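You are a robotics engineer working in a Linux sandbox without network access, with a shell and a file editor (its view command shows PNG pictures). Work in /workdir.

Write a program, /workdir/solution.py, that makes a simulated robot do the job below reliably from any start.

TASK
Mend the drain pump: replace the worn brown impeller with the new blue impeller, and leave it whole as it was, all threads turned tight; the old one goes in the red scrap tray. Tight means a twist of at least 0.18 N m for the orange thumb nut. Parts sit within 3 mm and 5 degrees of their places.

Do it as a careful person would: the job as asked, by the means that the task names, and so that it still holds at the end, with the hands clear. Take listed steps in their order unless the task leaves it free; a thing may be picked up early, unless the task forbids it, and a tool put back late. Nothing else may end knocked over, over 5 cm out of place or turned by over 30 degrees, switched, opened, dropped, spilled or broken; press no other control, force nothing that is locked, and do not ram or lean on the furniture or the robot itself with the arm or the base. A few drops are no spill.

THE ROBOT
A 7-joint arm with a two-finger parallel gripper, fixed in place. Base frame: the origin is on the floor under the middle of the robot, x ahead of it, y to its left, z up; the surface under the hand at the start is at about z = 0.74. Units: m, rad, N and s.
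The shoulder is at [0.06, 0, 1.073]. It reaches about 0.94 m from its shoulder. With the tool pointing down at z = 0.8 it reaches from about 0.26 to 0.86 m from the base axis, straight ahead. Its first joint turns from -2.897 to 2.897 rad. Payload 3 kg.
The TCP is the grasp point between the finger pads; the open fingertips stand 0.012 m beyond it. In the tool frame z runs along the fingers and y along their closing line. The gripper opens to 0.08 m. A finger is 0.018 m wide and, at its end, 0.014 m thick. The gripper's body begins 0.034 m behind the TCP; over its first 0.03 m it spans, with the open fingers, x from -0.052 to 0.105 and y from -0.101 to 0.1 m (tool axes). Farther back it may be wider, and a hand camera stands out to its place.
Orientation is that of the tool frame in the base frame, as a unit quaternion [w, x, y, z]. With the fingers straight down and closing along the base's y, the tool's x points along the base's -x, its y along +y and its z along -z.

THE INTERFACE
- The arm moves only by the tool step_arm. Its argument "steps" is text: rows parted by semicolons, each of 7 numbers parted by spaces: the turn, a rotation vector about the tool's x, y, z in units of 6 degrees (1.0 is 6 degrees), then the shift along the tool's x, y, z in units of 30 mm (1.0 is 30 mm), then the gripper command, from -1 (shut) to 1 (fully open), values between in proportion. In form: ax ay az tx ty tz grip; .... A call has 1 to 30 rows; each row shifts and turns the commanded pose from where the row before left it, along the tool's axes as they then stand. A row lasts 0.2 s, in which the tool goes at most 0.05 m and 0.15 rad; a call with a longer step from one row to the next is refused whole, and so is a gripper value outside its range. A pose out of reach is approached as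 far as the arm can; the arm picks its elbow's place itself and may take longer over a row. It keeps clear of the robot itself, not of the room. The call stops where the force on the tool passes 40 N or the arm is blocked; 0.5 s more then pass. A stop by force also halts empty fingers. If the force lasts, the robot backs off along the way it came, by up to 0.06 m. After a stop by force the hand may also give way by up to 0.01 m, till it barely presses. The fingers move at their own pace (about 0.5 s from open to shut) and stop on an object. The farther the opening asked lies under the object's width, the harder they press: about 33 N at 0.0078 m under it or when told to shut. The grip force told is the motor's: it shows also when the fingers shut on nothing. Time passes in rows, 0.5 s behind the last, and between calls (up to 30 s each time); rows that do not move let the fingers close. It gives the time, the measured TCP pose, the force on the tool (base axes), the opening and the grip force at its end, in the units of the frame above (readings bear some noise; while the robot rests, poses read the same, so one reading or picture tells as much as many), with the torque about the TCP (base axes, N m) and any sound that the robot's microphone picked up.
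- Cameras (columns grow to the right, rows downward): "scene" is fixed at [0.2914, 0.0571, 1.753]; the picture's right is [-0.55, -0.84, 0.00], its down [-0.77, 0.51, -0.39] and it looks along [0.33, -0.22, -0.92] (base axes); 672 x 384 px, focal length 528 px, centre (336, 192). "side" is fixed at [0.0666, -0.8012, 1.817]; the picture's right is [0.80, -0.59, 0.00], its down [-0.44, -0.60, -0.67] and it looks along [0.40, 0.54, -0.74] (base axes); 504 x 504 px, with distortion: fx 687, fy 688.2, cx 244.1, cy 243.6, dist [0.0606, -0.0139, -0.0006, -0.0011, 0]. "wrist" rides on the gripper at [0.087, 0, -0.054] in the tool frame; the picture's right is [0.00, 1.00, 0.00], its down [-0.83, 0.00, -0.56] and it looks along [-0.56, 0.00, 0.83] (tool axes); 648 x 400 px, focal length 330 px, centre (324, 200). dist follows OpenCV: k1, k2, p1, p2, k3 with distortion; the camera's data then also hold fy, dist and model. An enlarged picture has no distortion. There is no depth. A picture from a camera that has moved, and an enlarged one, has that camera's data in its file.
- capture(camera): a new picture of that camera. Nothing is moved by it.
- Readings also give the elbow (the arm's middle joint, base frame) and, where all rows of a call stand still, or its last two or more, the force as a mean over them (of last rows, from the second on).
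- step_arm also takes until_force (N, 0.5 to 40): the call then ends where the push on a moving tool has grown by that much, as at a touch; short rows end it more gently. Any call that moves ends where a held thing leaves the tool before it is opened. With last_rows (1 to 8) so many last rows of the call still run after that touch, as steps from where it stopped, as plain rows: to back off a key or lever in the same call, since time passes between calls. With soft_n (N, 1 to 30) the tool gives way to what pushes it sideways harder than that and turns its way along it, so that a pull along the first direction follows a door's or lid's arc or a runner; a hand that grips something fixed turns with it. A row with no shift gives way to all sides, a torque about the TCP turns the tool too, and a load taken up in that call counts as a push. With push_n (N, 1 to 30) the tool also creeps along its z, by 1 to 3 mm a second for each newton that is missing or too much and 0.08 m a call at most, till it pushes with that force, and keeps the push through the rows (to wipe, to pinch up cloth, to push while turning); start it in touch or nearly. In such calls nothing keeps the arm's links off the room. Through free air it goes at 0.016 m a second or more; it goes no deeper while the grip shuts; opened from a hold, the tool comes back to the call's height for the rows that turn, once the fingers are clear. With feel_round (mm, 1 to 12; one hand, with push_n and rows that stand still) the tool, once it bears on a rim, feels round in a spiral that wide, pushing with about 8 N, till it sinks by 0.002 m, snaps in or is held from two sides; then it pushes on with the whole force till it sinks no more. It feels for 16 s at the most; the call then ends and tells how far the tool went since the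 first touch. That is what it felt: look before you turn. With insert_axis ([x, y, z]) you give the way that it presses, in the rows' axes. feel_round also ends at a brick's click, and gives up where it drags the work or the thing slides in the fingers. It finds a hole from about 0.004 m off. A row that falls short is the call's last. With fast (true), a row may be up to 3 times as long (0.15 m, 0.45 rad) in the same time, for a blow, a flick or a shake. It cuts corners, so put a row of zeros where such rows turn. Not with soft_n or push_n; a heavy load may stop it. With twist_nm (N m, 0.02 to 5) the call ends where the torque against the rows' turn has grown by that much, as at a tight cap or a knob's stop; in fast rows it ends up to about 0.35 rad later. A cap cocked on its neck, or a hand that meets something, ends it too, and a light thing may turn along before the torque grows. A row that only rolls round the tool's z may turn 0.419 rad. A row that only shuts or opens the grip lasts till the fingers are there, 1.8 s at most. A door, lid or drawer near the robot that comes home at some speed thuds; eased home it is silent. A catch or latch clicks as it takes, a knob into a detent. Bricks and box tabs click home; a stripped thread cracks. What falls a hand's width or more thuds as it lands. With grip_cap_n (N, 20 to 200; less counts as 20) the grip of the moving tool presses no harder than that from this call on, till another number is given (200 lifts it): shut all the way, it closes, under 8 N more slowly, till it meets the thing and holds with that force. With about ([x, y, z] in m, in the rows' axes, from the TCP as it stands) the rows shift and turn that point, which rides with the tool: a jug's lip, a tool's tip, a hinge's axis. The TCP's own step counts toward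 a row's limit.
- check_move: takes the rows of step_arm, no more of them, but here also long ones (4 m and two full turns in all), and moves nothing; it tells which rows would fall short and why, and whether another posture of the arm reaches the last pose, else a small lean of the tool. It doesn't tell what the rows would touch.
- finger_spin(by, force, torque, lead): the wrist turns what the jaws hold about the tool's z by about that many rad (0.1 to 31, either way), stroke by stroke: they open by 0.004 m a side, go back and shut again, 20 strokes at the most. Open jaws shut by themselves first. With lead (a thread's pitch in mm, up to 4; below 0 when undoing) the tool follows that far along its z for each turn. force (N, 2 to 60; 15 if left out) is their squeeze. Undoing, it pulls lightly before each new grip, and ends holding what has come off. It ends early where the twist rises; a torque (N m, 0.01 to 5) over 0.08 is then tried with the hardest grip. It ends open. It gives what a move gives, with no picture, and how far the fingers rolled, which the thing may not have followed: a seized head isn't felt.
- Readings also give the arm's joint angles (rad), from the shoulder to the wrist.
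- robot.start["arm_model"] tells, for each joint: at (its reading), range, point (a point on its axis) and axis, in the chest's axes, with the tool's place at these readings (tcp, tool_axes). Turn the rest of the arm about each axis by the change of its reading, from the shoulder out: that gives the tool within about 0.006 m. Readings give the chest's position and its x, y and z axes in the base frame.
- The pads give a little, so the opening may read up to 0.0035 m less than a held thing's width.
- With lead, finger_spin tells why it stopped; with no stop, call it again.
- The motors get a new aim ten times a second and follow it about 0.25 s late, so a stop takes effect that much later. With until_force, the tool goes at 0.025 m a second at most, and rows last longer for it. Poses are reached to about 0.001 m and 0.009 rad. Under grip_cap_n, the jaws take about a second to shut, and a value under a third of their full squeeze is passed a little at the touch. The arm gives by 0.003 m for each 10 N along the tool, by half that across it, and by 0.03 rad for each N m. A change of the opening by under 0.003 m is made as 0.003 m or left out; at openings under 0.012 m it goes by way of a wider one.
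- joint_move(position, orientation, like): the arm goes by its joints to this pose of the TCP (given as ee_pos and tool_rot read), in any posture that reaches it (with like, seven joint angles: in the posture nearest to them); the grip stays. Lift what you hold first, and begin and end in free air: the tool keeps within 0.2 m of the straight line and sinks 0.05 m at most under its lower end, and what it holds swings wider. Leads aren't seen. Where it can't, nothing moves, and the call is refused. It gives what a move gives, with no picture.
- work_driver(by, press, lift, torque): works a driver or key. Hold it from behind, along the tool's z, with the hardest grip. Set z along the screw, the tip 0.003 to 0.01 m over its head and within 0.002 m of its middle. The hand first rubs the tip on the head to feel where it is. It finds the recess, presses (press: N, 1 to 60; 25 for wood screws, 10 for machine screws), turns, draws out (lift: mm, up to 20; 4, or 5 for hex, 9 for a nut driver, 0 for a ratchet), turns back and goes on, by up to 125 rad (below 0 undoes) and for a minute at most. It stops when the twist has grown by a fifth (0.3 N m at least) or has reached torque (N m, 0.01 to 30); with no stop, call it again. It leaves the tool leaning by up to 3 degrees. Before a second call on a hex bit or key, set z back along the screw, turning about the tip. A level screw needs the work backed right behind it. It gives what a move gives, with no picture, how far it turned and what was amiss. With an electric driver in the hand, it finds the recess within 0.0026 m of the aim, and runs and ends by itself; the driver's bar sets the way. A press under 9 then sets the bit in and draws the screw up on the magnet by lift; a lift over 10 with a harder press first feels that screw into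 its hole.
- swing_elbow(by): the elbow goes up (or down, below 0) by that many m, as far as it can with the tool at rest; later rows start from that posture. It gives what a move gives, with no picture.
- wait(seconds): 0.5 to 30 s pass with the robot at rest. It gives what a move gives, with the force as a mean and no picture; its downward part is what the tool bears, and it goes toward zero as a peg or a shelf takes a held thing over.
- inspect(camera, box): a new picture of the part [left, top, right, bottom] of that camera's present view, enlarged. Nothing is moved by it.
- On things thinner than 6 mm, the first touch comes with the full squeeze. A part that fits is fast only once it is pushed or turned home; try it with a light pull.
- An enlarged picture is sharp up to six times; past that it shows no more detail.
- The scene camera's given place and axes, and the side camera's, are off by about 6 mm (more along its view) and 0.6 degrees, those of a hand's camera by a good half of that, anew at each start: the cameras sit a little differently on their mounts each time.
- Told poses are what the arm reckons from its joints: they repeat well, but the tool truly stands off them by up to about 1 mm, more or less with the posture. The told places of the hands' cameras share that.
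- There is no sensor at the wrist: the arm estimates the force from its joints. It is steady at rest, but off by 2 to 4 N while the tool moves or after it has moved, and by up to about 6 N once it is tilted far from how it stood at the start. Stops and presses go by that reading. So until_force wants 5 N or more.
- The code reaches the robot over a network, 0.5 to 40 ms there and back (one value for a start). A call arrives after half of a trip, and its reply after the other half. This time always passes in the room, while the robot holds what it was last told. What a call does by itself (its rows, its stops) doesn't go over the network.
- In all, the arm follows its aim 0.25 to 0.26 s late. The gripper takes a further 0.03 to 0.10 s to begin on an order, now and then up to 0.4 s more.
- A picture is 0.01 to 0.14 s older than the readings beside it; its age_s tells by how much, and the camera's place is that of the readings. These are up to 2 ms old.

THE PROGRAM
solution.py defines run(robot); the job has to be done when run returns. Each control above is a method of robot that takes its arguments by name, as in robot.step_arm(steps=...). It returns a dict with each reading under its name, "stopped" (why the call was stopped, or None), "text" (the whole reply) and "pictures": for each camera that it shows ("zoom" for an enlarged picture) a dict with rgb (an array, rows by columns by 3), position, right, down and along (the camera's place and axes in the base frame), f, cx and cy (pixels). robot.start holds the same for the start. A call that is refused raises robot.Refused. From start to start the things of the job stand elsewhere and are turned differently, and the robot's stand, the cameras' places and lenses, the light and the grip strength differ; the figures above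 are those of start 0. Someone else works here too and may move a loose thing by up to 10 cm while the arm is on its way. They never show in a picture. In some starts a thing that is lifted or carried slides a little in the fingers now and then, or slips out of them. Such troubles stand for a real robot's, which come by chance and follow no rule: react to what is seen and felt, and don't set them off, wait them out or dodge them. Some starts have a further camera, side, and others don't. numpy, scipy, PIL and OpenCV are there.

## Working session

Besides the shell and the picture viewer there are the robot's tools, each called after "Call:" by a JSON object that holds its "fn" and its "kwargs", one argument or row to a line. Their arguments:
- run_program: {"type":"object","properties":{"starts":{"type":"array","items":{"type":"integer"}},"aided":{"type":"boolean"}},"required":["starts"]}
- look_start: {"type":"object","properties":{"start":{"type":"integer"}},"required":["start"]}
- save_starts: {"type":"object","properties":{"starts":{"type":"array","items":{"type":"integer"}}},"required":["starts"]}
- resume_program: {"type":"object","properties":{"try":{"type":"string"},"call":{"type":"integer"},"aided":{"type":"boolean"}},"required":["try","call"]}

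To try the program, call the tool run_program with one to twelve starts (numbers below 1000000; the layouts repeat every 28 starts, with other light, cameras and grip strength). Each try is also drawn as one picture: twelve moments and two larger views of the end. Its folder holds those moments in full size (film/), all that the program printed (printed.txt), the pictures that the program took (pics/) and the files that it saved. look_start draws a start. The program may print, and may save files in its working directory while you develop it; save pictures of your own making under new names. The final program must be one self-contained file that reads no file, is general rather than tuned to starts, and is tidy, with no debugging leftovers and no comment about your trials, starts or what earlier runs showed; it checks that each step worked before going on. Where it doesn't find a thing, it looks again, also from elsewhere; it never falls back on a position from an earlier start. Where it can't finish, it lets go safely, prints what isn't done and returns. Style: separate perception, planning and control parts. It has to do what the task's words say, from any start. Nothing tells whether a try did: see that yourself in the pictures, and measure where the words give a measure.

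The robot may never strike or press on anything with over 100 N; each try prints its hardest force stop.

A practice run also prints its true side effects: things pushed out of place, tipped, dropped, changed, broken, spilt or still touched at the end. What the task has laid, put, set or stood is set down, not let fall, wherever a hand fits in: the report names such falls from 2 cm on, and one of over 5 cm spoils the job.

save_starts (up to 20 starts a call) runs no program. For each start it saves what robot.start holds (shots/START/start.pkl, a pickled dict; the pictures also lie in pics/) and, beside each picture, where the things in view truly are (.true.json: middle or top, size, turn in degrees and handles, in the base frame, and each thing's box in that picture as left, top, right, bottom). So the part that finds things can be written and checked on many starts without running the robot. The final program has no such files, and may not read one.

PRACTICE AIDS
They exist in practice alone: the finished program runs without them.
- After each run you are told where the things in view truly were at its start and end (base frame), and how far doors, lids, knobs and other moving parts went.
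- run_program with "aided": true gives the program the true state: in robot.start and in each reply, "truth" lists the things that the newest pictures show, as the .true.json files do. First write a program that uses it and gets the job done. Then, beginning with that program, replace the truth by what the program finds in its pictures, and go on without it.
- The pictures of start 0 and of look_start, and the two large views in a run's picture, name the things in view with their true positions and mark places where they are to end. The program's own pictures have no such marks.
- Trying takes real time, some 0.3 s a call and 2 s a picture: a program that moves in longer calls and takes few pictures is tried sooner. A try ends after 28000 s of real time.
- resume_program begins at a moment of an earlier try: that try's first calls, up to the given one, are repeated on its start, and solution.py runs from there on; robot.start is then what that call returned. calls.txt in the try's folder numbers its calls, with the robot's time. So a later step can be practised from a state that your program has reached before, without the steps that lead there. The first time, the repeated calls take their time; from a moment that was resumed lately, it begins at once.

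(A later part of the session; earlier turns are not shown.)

```bash
cd /workdir; awk '/> fit seal/{f=1} /> fit cover/{f=0} f' runs/014_start18/log.txt | grep -v "look \|track\|in_fing" | cut -c1-175 | sed -n '18,42p'; echo ....; awk '/> fit seal/{f=1} /> fit cover/{f=0} f' runs/014_start18/log.txt | grep -v "look \|track\|in_fing" | cut -c1-175 | tail -24;  echo ....; awk '/> fit seal/{f=1} /> fit cover/{f=0} f' runs/014_start9/log.txt | grep -v "look \|track\|in_fing" | cut -c1-175 | tail -24
```

```text
 659.9 c418     arm 6  [0.6387, -0.0326, 0.915] F [-1.2, 0.6, 0.6] Mz 0.17 gap 0.0502 5.4 q7 -0.086 el -0.03 
 660.6 c419     arm 1  [0.6383, -0.0313, 0.9148] F [-1.4, 0.4, 1.0] Mz 0.21 gap 0.0502 5.3 q7 -0.075 el -0.03 
 660.6 c420    LOAD seal ring True [ 0.34 -0.04  0.38] tilt [ 0.3 -0.1] [([0.637, -0.032, 0.902], -82.0, 0)]
 660.6 c420    PUMP True [638.4 -31.8 740.0 y-82.3 t0.0] [([0.638, -0.032, 0.79], -82.0, 0)]
 662.4 c421     arm 5  [0.6387, -0.0307, 0.8517] F [0.1, -0.3, 1.0] Mz -0.04 gap 0.0502 5.7 q7 -0.042 el -0.04 
 663.5 c422     arm 3  [0.6387, -0.0324, 0.8519] F [-0.4, 0.1, 1.1] Mz 0.0 gap 0.0502 5.0 q7 -0.037 el -0.04 
 664.6 c423     arm 3  [0.6384, -0.0315, 0.8522] F [-0.2, -0.7, 0.1] Mz 0.03 gap 0.0502 5.6 q7 -0.035 el -0.04 
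 665.7 c424     arm 3  [0.6386, -0.032, 0.8517] F [0.1, 0.0, 1.1] Mz 0.05 gap 0.0502 5.9 q7 -0.044 el -0.04 
 665.7 c425    LOAD seal ring True [0.51 0.03 0.46] tilt [-0.1  0.1] [([0.637, -0.032, 0.838], -82.0, 1)]
 665.7 c425    PUMP True [638.4 -31.7 740.0 y-82.3 t0.0] [([0.638, -0.032, 0.79], -82.0, 0)]
 666.7 c426     arm 1  [0.6392, -0.0314, 0.8428] F [-1.2, -0.5, 2.3] Mz 0.03 gap 0.0527 16.9 q7 -0.026 el -0.04 
 667.8 c427     arm 3  [0.6387, -0.0312, 0.8432] F [-1.5, -1.2, 1.2] Mz 0.06 gap 0.0565 31.3 q7 -0.028 el -0.04 
 668.9 c428     arm 3  [0.6391, -0.0322, 0.8435] F [-1.4, -1.0, 1.3] Mz 0.07 gap 0.0559 28.9 q7 -0.03 el -0.04 
 670.0 c429     arm 3  [0.639, -0.0317, 0.8428] F [-0.5, -0.8, 1.3] Mz 0.08 gap 0.0568 33.1 q7 -0.024 el -0.04 
 670.0 c430    LOAD seal ring True [ 1.59 -0.19  0.82] tilt [-1.  -0.1] [([0.638, -0.032, 0.828], -82.0, 0)]
 670.0 c430    PUMP True [638.4 -32.0 740.0 y-82.3 t0.0] [([0.638, -0.032, 0.79], -82.0, 0)]
 671.4 c431     arm 3  [0.6402, -0.0317, 0.8434] F [-0.8, 0.5, -0.1] Mz 0.08 gap 0.0568 33.2 q7 -0.014 el -0.04 
 673.1 c432     arm 9 {'until_force': 5} [0.6404, -0.0311, 0.8387] F [-1.7, 0.1, 1.1] Mz 0.16 gap 0.0568 32.9 q7 -0.009 el -0.04 STOP stopped in row 6: the force on the tool c
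 673.9 c433     arm 1  [0.6401, -0.0313, 0.8414] F [-1.1, 0.1, -0.9] Mz 0.02 gap 0.0568 33.0 q7 -0.01 el -0.04 
 675.4 c434     arm 7 {'until_force': 5} [0.6402, -0.0311, 0.8383] F [-1.9, 0.2, 0.4] Mz 0.06 gap 0.0568 33.2 q7 -0.012 el -0.04 STOP stopped in row 5: the force on the tool c
 676.1 c435     arm 1  [0.6402, -0.0315, 0.843] F [-1.4, 0.5, 0.6] Mz 0.06 gap 0.0568 33.2 q7 -0.026 el -0.04 
 676.1 c435 !! SETBACK in insert the seal ring did not go down on its seat [([0.639, -0.032, 0.829], -82.0, 0)]
 676.1 c435 > back_off seal ring
 677.1 c436     arm 3  [0.6398, -0.0321, 0.9086] F [0.0, 0.6, -0.8] Mz 0.14 gap 0.0502 5.5 q7 -0.08 el -0.03 STOP stopped in row 3: the held thing left the tool; the commanded
 677.9 c437     arm 1  [0.6395, -0.0311, 0.9149] F [-0.6, -0.2, -0.5] Mz 0.03 gap 0.0502 5.3 q7 -0.082 el -0.03 
....
 786.2 c552     arm 3  [0.6379, -0.0308, 0.8537] F [-2.2, 0.0, 0.0] Mz 0.21 gap 0.0505 4.9 q7 -0.038 el -0.04 
 786.2 c553    LOAD seal ring True [ 0.04 -0.15  2.13] tilt [0.3 0. ] [([0.637, -0.031, 0.838], -82.0, 0)]
 786.2 c553    PUMP True [638.4 -31.8 740.0 y-82.3 t0.0] [([0.638, -0.032, 0.79], -82.0, 0)]
 787.2 c554     arm 1  [0.6383, -0.0324, 0.8441] F [-2.6, -0.4, 0.7] Mz 0.15 gap 0.053 15.9 q7 -0.026 el -0.04 
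 788.3 c555     arm 3  [0.638, -0.0313, 0.8456] F [-2.1, 0.5, 0.7] Mz 0.25 gap 0.0551 25.3 q7 -0.028 el -0.04 
 789.4 c556     arm 3  [0.6388, -0.0319, 0.8438] F [-2.8, -0.2, 0.6] Mz 0.27 gap 0.0568 32.0 q7 -0.017 el -0.04 
 790.5 c557     arm 3  [0.6387, -0.0317, 0.845] F [-3.0, -0.2, 1.0] Mz 0.22 gap 0.0568 32.0 q7 -0.026 el -0.04 
 791.6 c558     arm 3  [0.6378, -0.0317, 0.8446] F [-2.2, -0.1, 0.8] Mz 0.21 gap 0.0568 32.2 q7 -0.037 el -0.04 
 791.6 c559    LOAD seal ring True [ 0.78 -0.12  1.69] tilt [-0.2  0. ] [([0.637, -0.032, 0.829], -82.0, 1)]
 791.6 c559    PUMP True [638.5 -31.8 740.0 y-82.3 t0.0] [([0.638, -0.032, 0.79], -82.0, 0)]
 793.0 c560     arm 3  [0.6392, -0.032, 0.8437] F [-1.4, -0.7, 0.5] Mz 0.22 gap 0.0568 31.8 q7 -0.019 el -0.04 
 794.1 c561     arm 3  [0.6391, -0.0315, 0.8442] F [-0.4, 0.4, 0.1] Mz 0.24 gap 0.0568 32.0 q7 -0.037 el -0.04 
 795.8 c562     arm 9 {'until_force': 5} [0.6394, -0.0316, 0.8389] F [-1.1, -0.1, 2.3] Mz 0.22 gap 0.0568 32.0 q7 -0.019 el -0.04 STOP stopped in row 6: the force on the tool 
 796.5 c563     arm 1  [0.6391, -0.0311, 0.8424] F [-0.7, -0.5, -0.1] Mz 0.15 gap 0.0568 32.5 q7 -0.021 el -0.04 
 798.4 c564     arm 7 {'until_force': 5} [0.6391, -0.0315, 0.8349] F [-2.0, -0.7, 2.0] Mz 0.23 gap 0.0568 40.6 q7 -0.019 el -0.04 STOP stopped in row 7: the force on the tool 
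 799.5 c565     arm 2 {'until_force': 5} [0.6393, -0.0315, 0.8349] F [-1.8, -1.0, 1.6] Mz 0.23 gap 0.0568 40.6 q7 -0.028 el -0.04 STOP stopped in row 2: the force on the tool 
 800.5 c566     arm 1  [0.6393, -0.0316, 0.8349] F [-1.4, -1.0, 1.4] Mz 0.22 gap 0.0697 0.1 q7 -0.028 el -0.04 
 801.6 c567     arm 3  [0.6392, -0.0321, 0.8654] F [-1.3, -0.2, -0.1] Mz 0.18 gap 0.0697 0.1 q7 -0.052 el -0.04 
 802.5 c568     arm 2  [0.64, -0.0318, 0.9147] F [-2.0, -0.9, 0.4] Mz 0.22 gap 0.0697 0.0 q7 -0.087 el -0.03 
 803.2 c569     arm 1  [0.6382, -0.0318, 0.9147] F [-1.7, -1.3, -0.2] Mz 0.27 gap 0.0697 0.1 q7 -0.08 el -0.03 
 803.9 c570     arm 1  [0.6382, -0.0318, 0.9147] F [-1.8, -1.1, -0.2] Mz 0.27 gap 0.0697 0.0 q7 -0.08 el -0.03 
 803.9 c571    PUMP True [638.3 -31.9 740.0 y-82.2 t0.0] [([0.638, -0.032, 0.79], -82.0, 0)]
 803.9 c571     on_seat seal ring [638.9 -31.8 812.4 y-82.2 t1.3] e0.96 c0.88 0.2s
 803.9 c571    SEAT seal ring True 0.37 [([0.639, -0.032, 0.819], -82.0, 0)]
....
 659.4 c423    LOAD seal ring True [0.22 0.01 0.58] tilt [-0.  -0.3] [([0.186, 0.601, 0.901], 26.0, 0)]
 659.4 c423    PUMP True [184.8 601.9 740.0 y25.3 t0.0] [([0.185, 0.601, 0.79], 25.0, 0)]
 661.1 c424     arm 5  [0.1849, 0.6023, 0.8523] F [1.3, 1.1, 1.6] Mz -0.03 gap 0.0479 7.6 q7 -0.398 el -0.06 
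 661.1 c425    LOAD seal ring True [0.53 0.09 0.53] tilt [-0.2 -0.3] [([0.185, 0.601, 0.839], 26.0, 0)]
 661.1 c425    PUMP True [184.7 602.1 740.0 y25.0 t0.0] [([0.185, 0.601, 0.79], 25.0, 0)]
 662.0 c426     arm 1  [0.1845, 0.6034, 0.8435] F [-0.8, 0.5, 1.2] Mz 0.01 gap 0.0515 22.7 q7 -0.389 el -0.07 
 663.1 c427     arm 3  [0.1851, 0.6021, 0.8432] F [-1.2, 1.4, -0.6] Mz 0.07 gap 0.0569 41.5 q7 -0.396 el -0.07 
 664.2 c428     arm 3  [0.1842, 0.603, 0.8428] F [-0.6, -0.9, 1.5] Mz 0.06 gap 0.0569 40.9 q7 -0.394 el -0.07 
 665.4 c429     arm 3  [0.1848, 0.6026, 0.8425] F [0.0, -0.6, 0.1] Mz 0.02 gap 0.0569 40.8 q7 -0.394 el -0.07 
 665.4 c430    LOAD seal ring True [1.22 0.04 0.74] tilt [-0.6 -0.2] [([0.185, 0.601, 0.828], 26.0, 0)]
 665.4 c430    PUMP True [184.8 602.1 740.0 y25.2 t0.0] [([0.185, 0.601, 0.79], 25.0, 0)]
 666.7 c431     arm 3  [0.1845, 0.6035, 0.8434] F [-2.3, -1.2, 1.3] Mz 0.07 gap 0.0569 40.7 q7 -0.394 el -0.07 
 668.3 c432     arm 9 {'until_force': 5} [0.1845, 0.6037, 0.8382] F [0.5, -0.5, 0.7] Mz 0.11 gap 0.0569 41.5 q7 -0.393 el -0.07 STOP stopped in row 6: the force on the tool ch
 669.0 c433     arm 1  [0.1847, 0.6035, 0.8412] F [0.4, 0.2, 1.1] Mz 0.08 gap 0.0569 40.6 q7 -0.394 el -0.07 
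 671.2 c434     arm 7 {'until_force': 5} [0.1843, 0.6033, 0.8343] F [-0.1, -1.7, 2.0] Mz 0.1 gap 0.0569 41.2 q7 -0.387 el -0.07 STOP stopped in row 7: the force on the tool ch
 672.4 c435     arm 3 {'until_force': 5} [0.1842, 0.6033, 0.8343] F [-0.9, -2.8, 3.3] Mz 0.08 gap 0.0569 41.2 q7 -0.387 el -0.07 STOP stopped in row 3: the force on the tool c
 673.3 c436     arm 1  [0.1842, 0.6033, 0.8343] F [-0.2, -1.9, 2.7] Mz 0.1 gap 0.0698 0.0 q7 -0.387 el -0.07 
 674.5 c437     arm 3  [0.1835, 0.6031, 0.8644] F [-0.7, 1.3, 0.2] Mz 0.0 gap 0.0698 0.0 q7 -0.408 el -0.07 
 675.4 c438     arm 2  [0.1836, 0.6026, 0.9147] F [-0.1, 0.6, 0.0] Mz 0.04 gap 0.0698 0.2 q7 -0.447 el -0.06 
 676.1 c439     arm 1  [0.1852, 0.6027, 0.9149] F [0.5, 0.0, -0.4] Mz 0.06 gap 0.0698 0.0 q7 -0.449 el -0.06 
 676.9 c440     arm 1  [0.1842, 0.602, 0.9149] F [0.2, -0.5, -0.5] Mz 0.04 gap 0.0698 0.1 q7 -0.447 el -0.06 
 676.9 c441    PUMP True [184.8 601.8 740.0 y25.2 t0.0] [([0.185, 0.601, 0.79], 25.0, 0)]
 676.9 c441     on_seat seal ring [184.5 602.0 812.5 y25.2 t1.0] e0.97 c0.88 0.2s
 676.9 c441    SEAT seal ring True 0.48 [([0.184, 0.602, 0.819], 26.0, 0)]
```

```bash
cd /workdir && cat build.sh && wc -l src/*.py && cat src/a_geometry.py src/b_models.py
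```

```text
#!/bin/bash
cd /workdir; cat src/[a-f]_*.py > solution.py
[ "$1" = dev ] && cat dev/trace.py >> solution.py
python3 -m py_compile solution.py && wc -l solution.py
  241 src/a_geometry.py
  157 src/b_models.py
  425 src/c_perception.py
  185 src/d_planning.py
  211 src/e_control.py
  420 src/f_job.py
 1639 total
"""Replace the impeller of a drain pump.

The pump is taken apart (three thumb nuts, cover, seal ring, worn impeller) and
put together again round the new impeller. Every part is found by fitting a
model of its edges to pictures of the hand camera, both where it lies and in the
fingers, and every step is checked before the next one begins.

Sections: geometry, models, perception, planning, control, the job.
Units are m, rad, N and s; poses are 4 x 4 matrices in the base frame.
"""
import copy
from dataclasses import dataclass
from functools import cached_property
from typing import NamedTuple

import cv2
import numpy as np
from scipy import ndimage
from scipy.spatial.transform import Rotation

MM = 0.001
X, Y, UP = np.eye(3)
TABLE = 0.74


# =============================================================================
# Geometry
# =============================================================================

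def turn(rotvec):
    return Rotation.from_rotvec(rotvec).as_matrix()


def rotvec_of(matrix):
    return Rotation.from_matrix(matrix).as_rotvec()


def pose(position=(0, 0, 0), rotation=None):
    result = np.eye(4)
    result[:3, 3] = position
    if rotation is not None:
        result[:3, :3] = rotation
    return result


def spin(yaw):
    return pose(rotation=turn(yaw * UP))


def inverse(frame):
    return np.linalg.inv(frame)


def apply(frame, points):
    return np.asarray(points) @ frame[:3, :3].T + frame[:3, 3]


def origin(frame):
    return frame[:3, 3].copy()


def shifted(frame, shift):
    return pose(shift) @ frame


def turned(frame, rotvec, about):
    return pose(about, turn(rotvec)) @ pose(-about) @ frame


def at_height(point, height):
    return np.array([point[0], point[1], height])


def ray(angle):
    return np.array([np.cos(angle), np.sin(angle), 0.0])


def bearing(vector):
    return float(np.arctan2(vector[1], vector[0]))


def tilt_of(frame):
    return float(np.arccos(np.clip(frame[2, 2], -1, 1)))


def unit(vector):
    return vector / (np.linalg.norm(vector, axis=-1, keepdims=True) + 1e-12)


def wrap(angle, period=2 * np.pi):
    return (angle + period / 2) % period - period / 2


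def flat_distance(a, b):
    return float(np.hypot(a[0] - b[0], a[1] - b[1]))


def lattice(*axes):
    return np.stack(np.meshgrid(*axes, indexing="ij"), -1).reshape(-1, len(axes))


def spread(low, high, step):
    return np.linspace(low, high, int(np.ceil((high - low) / step - 1e-6)) + 1)


def hand_pose(position, yaw, lean=(0, 0, 0)):
    """Fingers down with the camera looking towards yaw, then leant by a level rotation vector."""
    return pose(position, turn(lean) @ turn(yaw * UP) @ np.diag([-1.0, 1.0, -1.0]))


def lean_of(hand):
    axis = np.cross(-UP, hand[:3, 2])
    return unit(axis) * np.arctan2(np.linalg.norm(axis), -hand[2, 2])


def yaw_of(hand):
    return bearing(turn(-lean_of(hand)) @ -hand[:3, 0])


def _slab(start, step, low, high):
    step = np.where(np.abs(step) < 1e-12, 1e-12, step)
    a, b = (low - start) / step, (high - start) / step
    return np.minimum(a, b), np.maximum(a, b)


def _line(a, b, spacing):
    count = max(2, int(np.linalg.norm(b - a) / spacing))
    share = (np.arange(count)[:, None] + 0.5) / count
    return a + share * (b - a), np.tile(unit(b - a), (count, 1))


def _circle(radius, height, spacing):
    angle = np.linspace(0, 2 * np.pi, max(12, int(2 * np.pi * radius / spacing)), endpoint=False)
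    cos, sin = np.cos(angle), np.sin(angle)
    return np.c_[radius * cos, radius * sin, height + 0 * cos], np.c_[-sin, cos, 0 * cos]


class Solid:
    """A piece of a model. 'show' names those of its edges that pictures can be matched to."""

    SKIN = 0.2 * MM     # solids are shrunk by this much so as not to hide their own edges

    def __init__(self, show, colour):
        self.place, self.show, self.colour = np.eye(4), show.split(), colour


class Tube(Solid):
    """An upright cylinder, with or without a bore. Sizes are given in mm."""

    def __init__(self, radius, low, high, bore=0.0, x=0.0, show="top bottom sides", colour=None):
        super().__init__(show, colour)
        self.radius, self.low, self.high, self.bore = np.array([radius, low, high, bore]) * MM
        self.place = pose(x * MM * X)

    def edges(self, eye, spacing):
        for name, radius, height in (("top", self.radius, self.high), ("bottom", self.radius, self.low),
                                     ("mouth", self.bore, self.high), ("outlet", self.bore, self.low)):
            if name in self.show:
                yield _circle(radius, height, spacing)
        distance = np.hypot(*eye[:2])
        if "sides" in self.show and distance > 1.5 * self.radius:
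            for sign in (-1, 1):
                foot = self.radius * ray(bearing(eye) + sign * np.arccos(self.radius / distance))
                yield _line(foot + self.low * UP, foot + self.high * UP, spacing)

    def surface(self, spacing):
        radii = spread(self.bore, self.radius, spacing)
        heights = spread(self.low - self.SKIN, self.high + self.SKIN, spacing)
        circles = [(radius, height) for radius in (radii[1:] + radii[:-1]) / 2 for height in heights[[0, -1]]]
        circles += [(self.radius, height) for height in (heights[1:] + heights[:-1]) / 2]
        return np.concatenate([_circle(radius, height, spacing)[0] for radius, height in circles])

    @staticmethod
    def _chord(points, step, radius):
        a = np.sum(step[:, :2] ** 2, 1) + 1e-15
        b = np.sum(points[:, :2] * step[:, :2], 1)
        root = np.sqrt(np.maximum(b * b - a * (np.sum(points[:, :2] ** 2, 1) - radius ** 2), 0))
        return (-b - root) / a, (-b + root) / a

    def hides(self, points, eye):
        step = eye - points
        enter, leave = _slab(points[:, 2], step[:, 2], self.low - self.SKIN / 4, self.high + self.SKIN / 4)
        near, far = self._chord(points, step, self.radius - self.SKIN)
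        enter, leave = np.maximum(np.maximum(enter, near), 0), np.minimum(np.minimum(leave, far), 1)
        blocked = leave > enter
        if self.bore:
            near, far = self._chord(points, step, self.bore + self.SKIN)
            blocked &= (near > enter) | (far < leave)
        return blocked


class Box(Solid):
    """A box between two corners, given in mm."""

    def __init__(self, low, high, show="", colour=None):
        super().__init__(show, colour)
        self.low, self.high = np.minimum(low, high) * MM, np.maximum(low, high) * MM

    def edges(self, eye, spacing):
        (x0, y0, z0), (x1, y1, z1) = self.low, self.high
        corners = [(x0, y0), (x1, y0), (x1, y1), (x0, y1)]
        for name, height in (("top", z1), ("bottom", z0)):
            if name in self.show:
                for a, b in zip(corners, corners[1:] + corners[:1]):
                    yield _line(at_height(a, height), at_height(b, height), 1.5 * spacing)

    def surface(self, spacing):
        low, high = self.low - self.SKIN, self.high + self.SKIN
        points = lattice(*[spread(a, b, spacing) for a, b in zip(low, high)])
        return points[np.any(np.isclose(points, low) | np.isclose(points, high), 1)]

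    def hides(self, points, eye):
        skin = self.SKIN * np.array([1, 1, -0.25])
        enter, leave = _slab(points, eye - points, self.low + skin, self.high - skin)
        return np.minimum(leave.min(1), 1) > np.maximum(enter.max(1), 0)


def moved(solids, frame):
    copies = [copy.copy(solid) for solid in solids]
    for solid in copies:
        solid.place = frame @ solid.place
    return copies


def around(solids, angles):
    return [solid for angle in angles for solid in moved(solids, spin(angle))]


def surface_of(solids, spacing):
    return np.concatenate([apply(solid.place, solid.surface(spacing)) for solid in solids])


def hidden_by(solids, points, eye):
    """Which of the points the solids hide from the eye. A seam between two solids counts as hidden."""
    hidden = np.zeros(len(points), bool)
    for solid in solids:
        back = inverse(solid.place)
        hidden |= solid.hides(apply(back, points), apply(back, eye))
    return hidden


# =============================================================================
# Models
# =============================================================================

STUD_ANGLES = np.radians([90, 210, 330])
STUD_CIRCLE = 52 * MM
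STUD_TIP = 101 * MM
PUMP_TOP = 125 * MM
TRAY_FLOOR, TRAY_HEIGHT = 4 * MM, 31 * MM
SUPPORTS = np.array([0, TRAY_FLOOR, 8 * MM])     # heights of the table, a tray's floor and the base plate
TRAY_INSIDE = np.array([128, 108]) * MM

PUMP_BODY = [
    Box((-80, -65, 0), (80, 65, 8), "top"),                         # base plate
    Box((-17.4, -55.4, 10), (17.4, -30, 39), "top"),                # coil
    Box((-14, -52, 38), (14, -36, 39), colour="red"),
    Box((-24, -29, 8), (24, 24, 38)),                               # motor
    Tube(34, 50, 56.6, show="bottom"),                              # flange
    Tube(30.9, 56.6, 78.4, 25.2, show="top mouth sides"),           # housing
    Box((25, -11, 54), (78, 11, 76)),                               # outlet
] + around([
    Tube(4.9, 8, 50, x=52, show="sides"),                           # leg
    Tube(7.5, 50, 87, x=52),                                        # post
    Tube(2.7, 87, 101, x=52, show="top sides"),                     # stud
    Box((28, -2, 52), (46, 2, 72)),                                 # web
], STUD_ANGLES)

TRAY_WALLS = around([Box((64, -57, -4), (67, 57, 27)), Box((-67, 54, -4), (67, 57, 27))], [0, np.pi])


@dataclass(frozen=True, eq=False)
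class Part:
    """A kind of loose part. Its frame is at the middle of its foot, with z along its axis."""
    name: str
    colour: str
    solids: list
    radius: float
    height: float
    symmetry: int       # it looks the same so many times in a turn; 0 if it is round
    seat: float         # height of its foot above the table when it is fitted
    entry: float        # height at which its foot meets the pump when it is lowered
    grip: float         # height of the TCP above its foot
    width: float        # where it is gripped
    opening: float      # of the jaws round it
    squeeze: float      # opening asked for to hold it
    give: float = 0.0   # how far it may squash in the jaws


def impeller(name, colour):
    solids = [Tube(22, 0, 2.5, show="top bottom", colour=colour),
              Tube(7, 2.5, 33.7, show="top sides", colour=colour)]
    solids += around([Box((6, -1.25, 2.5), (21.5, 1.25, 12.3), "top")], np.arange(4) * np.pi / 2)
    return Part(name, colour, solids, radius=0.022, height=0.034, symmetry=4, seat=0.0575, entry=0.079,
                grip=0.0355, width=0.014, opening=0.026, squeeze=0.0)


WORN = impeller("worn impeller", "brown")
SPARE = impeller("new impeller", "blue")
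RING = Part("seal ring", "black",
            [Tube(28.8, 6, 15, 14.9, show="top bottom sides mouth", colour="black"),
             Tube(24.3, 0, 6, 14.9, show="outlet")],
            radius=0.029, height=0.015, symmetry=0, seat=0.072, entry=0.079,
            grip=0.0205, width=0.0576, opening=0.070, squeeze=0.048, give=0.016)
COVER = Part("cover", "grey",
             [Tube(33, 0, 5, 10.25, show="top bottom", colour="grey"),
              Tube(14, 5, 38, 10.25, show="top sides mouth", colour="grey")]
             + around([Tube(10.5, 0, 5, 3.7, x=52, show="top bottom mouth outlet", colour="grey"),
                       Box((30, -8, 0), (46, 8, 5), "top")], STUD_ANGLES),
             radius=0.063, height=0.038, symmetry=3, seat=0.087, entry=STUD_TIP,
             grip=0.026, width=0.028, opening=0.045, squeeze=0.0)
NUT = Part("thumb nut", "orange",
           [Tube(12.63, 5.85, 14.9, 3.16, show="top bottom", colour="orange"),
            Tube(11.73, 14.9, 16, 3.16, show="top mouth", colour="orange"),
            Tube(6.9, 0, 5.85, 3.16, show="bottom")],
           radius=0.013, height=0.016, symmetry=0, seat=0.0924, entry=STUD_TIP,
           grip=0.018, width=0.0253, opening=0.033, squeeze=0.0)

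THREAD_PITCH = 1 * MM
THREAD_LENGTH = 6 * MM      # a nut that is off its thread stands so high on the stud's plain end


def finger_solids(gap):
    """The fingers in the tool frame."""
    inner = gap / 2 / MM
    return [solid for side in (-1, 1) for solid in (
        Box((-9.5, side * (inner + 0.5), -12), (9.5, side * (inner + 16), 12)),
        Box((-11, side * (inner + 3), -34), (11, side * (inner + 28), -6)))]


PALM = [Box((-52, -101, -64), (52, 101, -34)), Box((52, -30, -84), (107, 30, -34))]


@dataclass(eq=False)
class Item:
    """One loose part and what is known of it."""
    part: Part
    seat: np.ndarray            # its place in the pump's frame
    fitted: bool = True
    height: float = 0.0         # above its seat, while it is fitted
    frame: np.ndarray = None    # where it was last seen; None if it has to be sought
    near: np.ndarray = None     # where it went missing
    grip: np.ndarray = None     # its place in the tool frame, while it is held

    @property
    def name(self):
        return self.part.name

    def solids(self, frame=None):
        return moved(self.part.solids, self.frame if frame is None else frame)


class Work:
    """What is known of the things on the table."""

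    def __init__(self):
        self.nuts = [Item(NUT, pose(STUD_CIRCLE * ray(angle) + NUT.seat * UP)) for angle in STUD_ANGLES]
        self.cover, self.ring, self.worn = (Item(part, pose(part.seat * UP)) for part in (COVER, RING, WORN))
        self.spare = Item(SPARE, pose(SPARE.seat * UP), fitted=False)
        self.items = self.nuts + [self.cover, self.ring, self.worn, self.spare]
        self.pump = self.tray = self.held = None

    def seat(self, item):
        return self.pump @ item.seat

    def fitted_solids(self, parts=(NUT, COVER, RING, WORN, SPARE), but=None):
        """The fitted parts of these kinds, in the pump's frame."""
        return [solid for item in self.items if item.fitted and item.part in parts and item is not but
                for solid in item.solids(shifted(item.seat, item.height * UP))]

    def pump_model(self):
        return PUMP_BODY + self.fitted_solids((NUT, COVER, RING))

    def loose(self, but=None):
        return [item for item in self.items
                if not item.fitted and item.frame is not None and item not in (but, self.held)]

    def loose_solids(self, but=None):
        return [solid for item in self.loose(but) for solid in item.solids()]

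    def load_solids(self, hand):
        return self.held.solids(hand @ self.held.grip) if self.held else []

    def surroundings(self, item):
        """All known solids but those of one item."""
        tray = [] if self.tray is None else moved(TRAY_WALLS, self.tray)
        return moved(PUMP_BODY + self.fitted_solids(but=item), self.pump) + self.loose_solids(but=item) + tray

    def lose(self, item, near):
        item.fitted, item.frame, item.near = False, None, near
        if self.held is item:
            self.held = None

    def in_tray(self, item):
        x, y, z = origin(inverse(self.tray) @ item.frame)
        return bool(np.all(np.abs([x, y]) < TRAY_INSIDE / 2 - 0.012) and z < 0.005)
```

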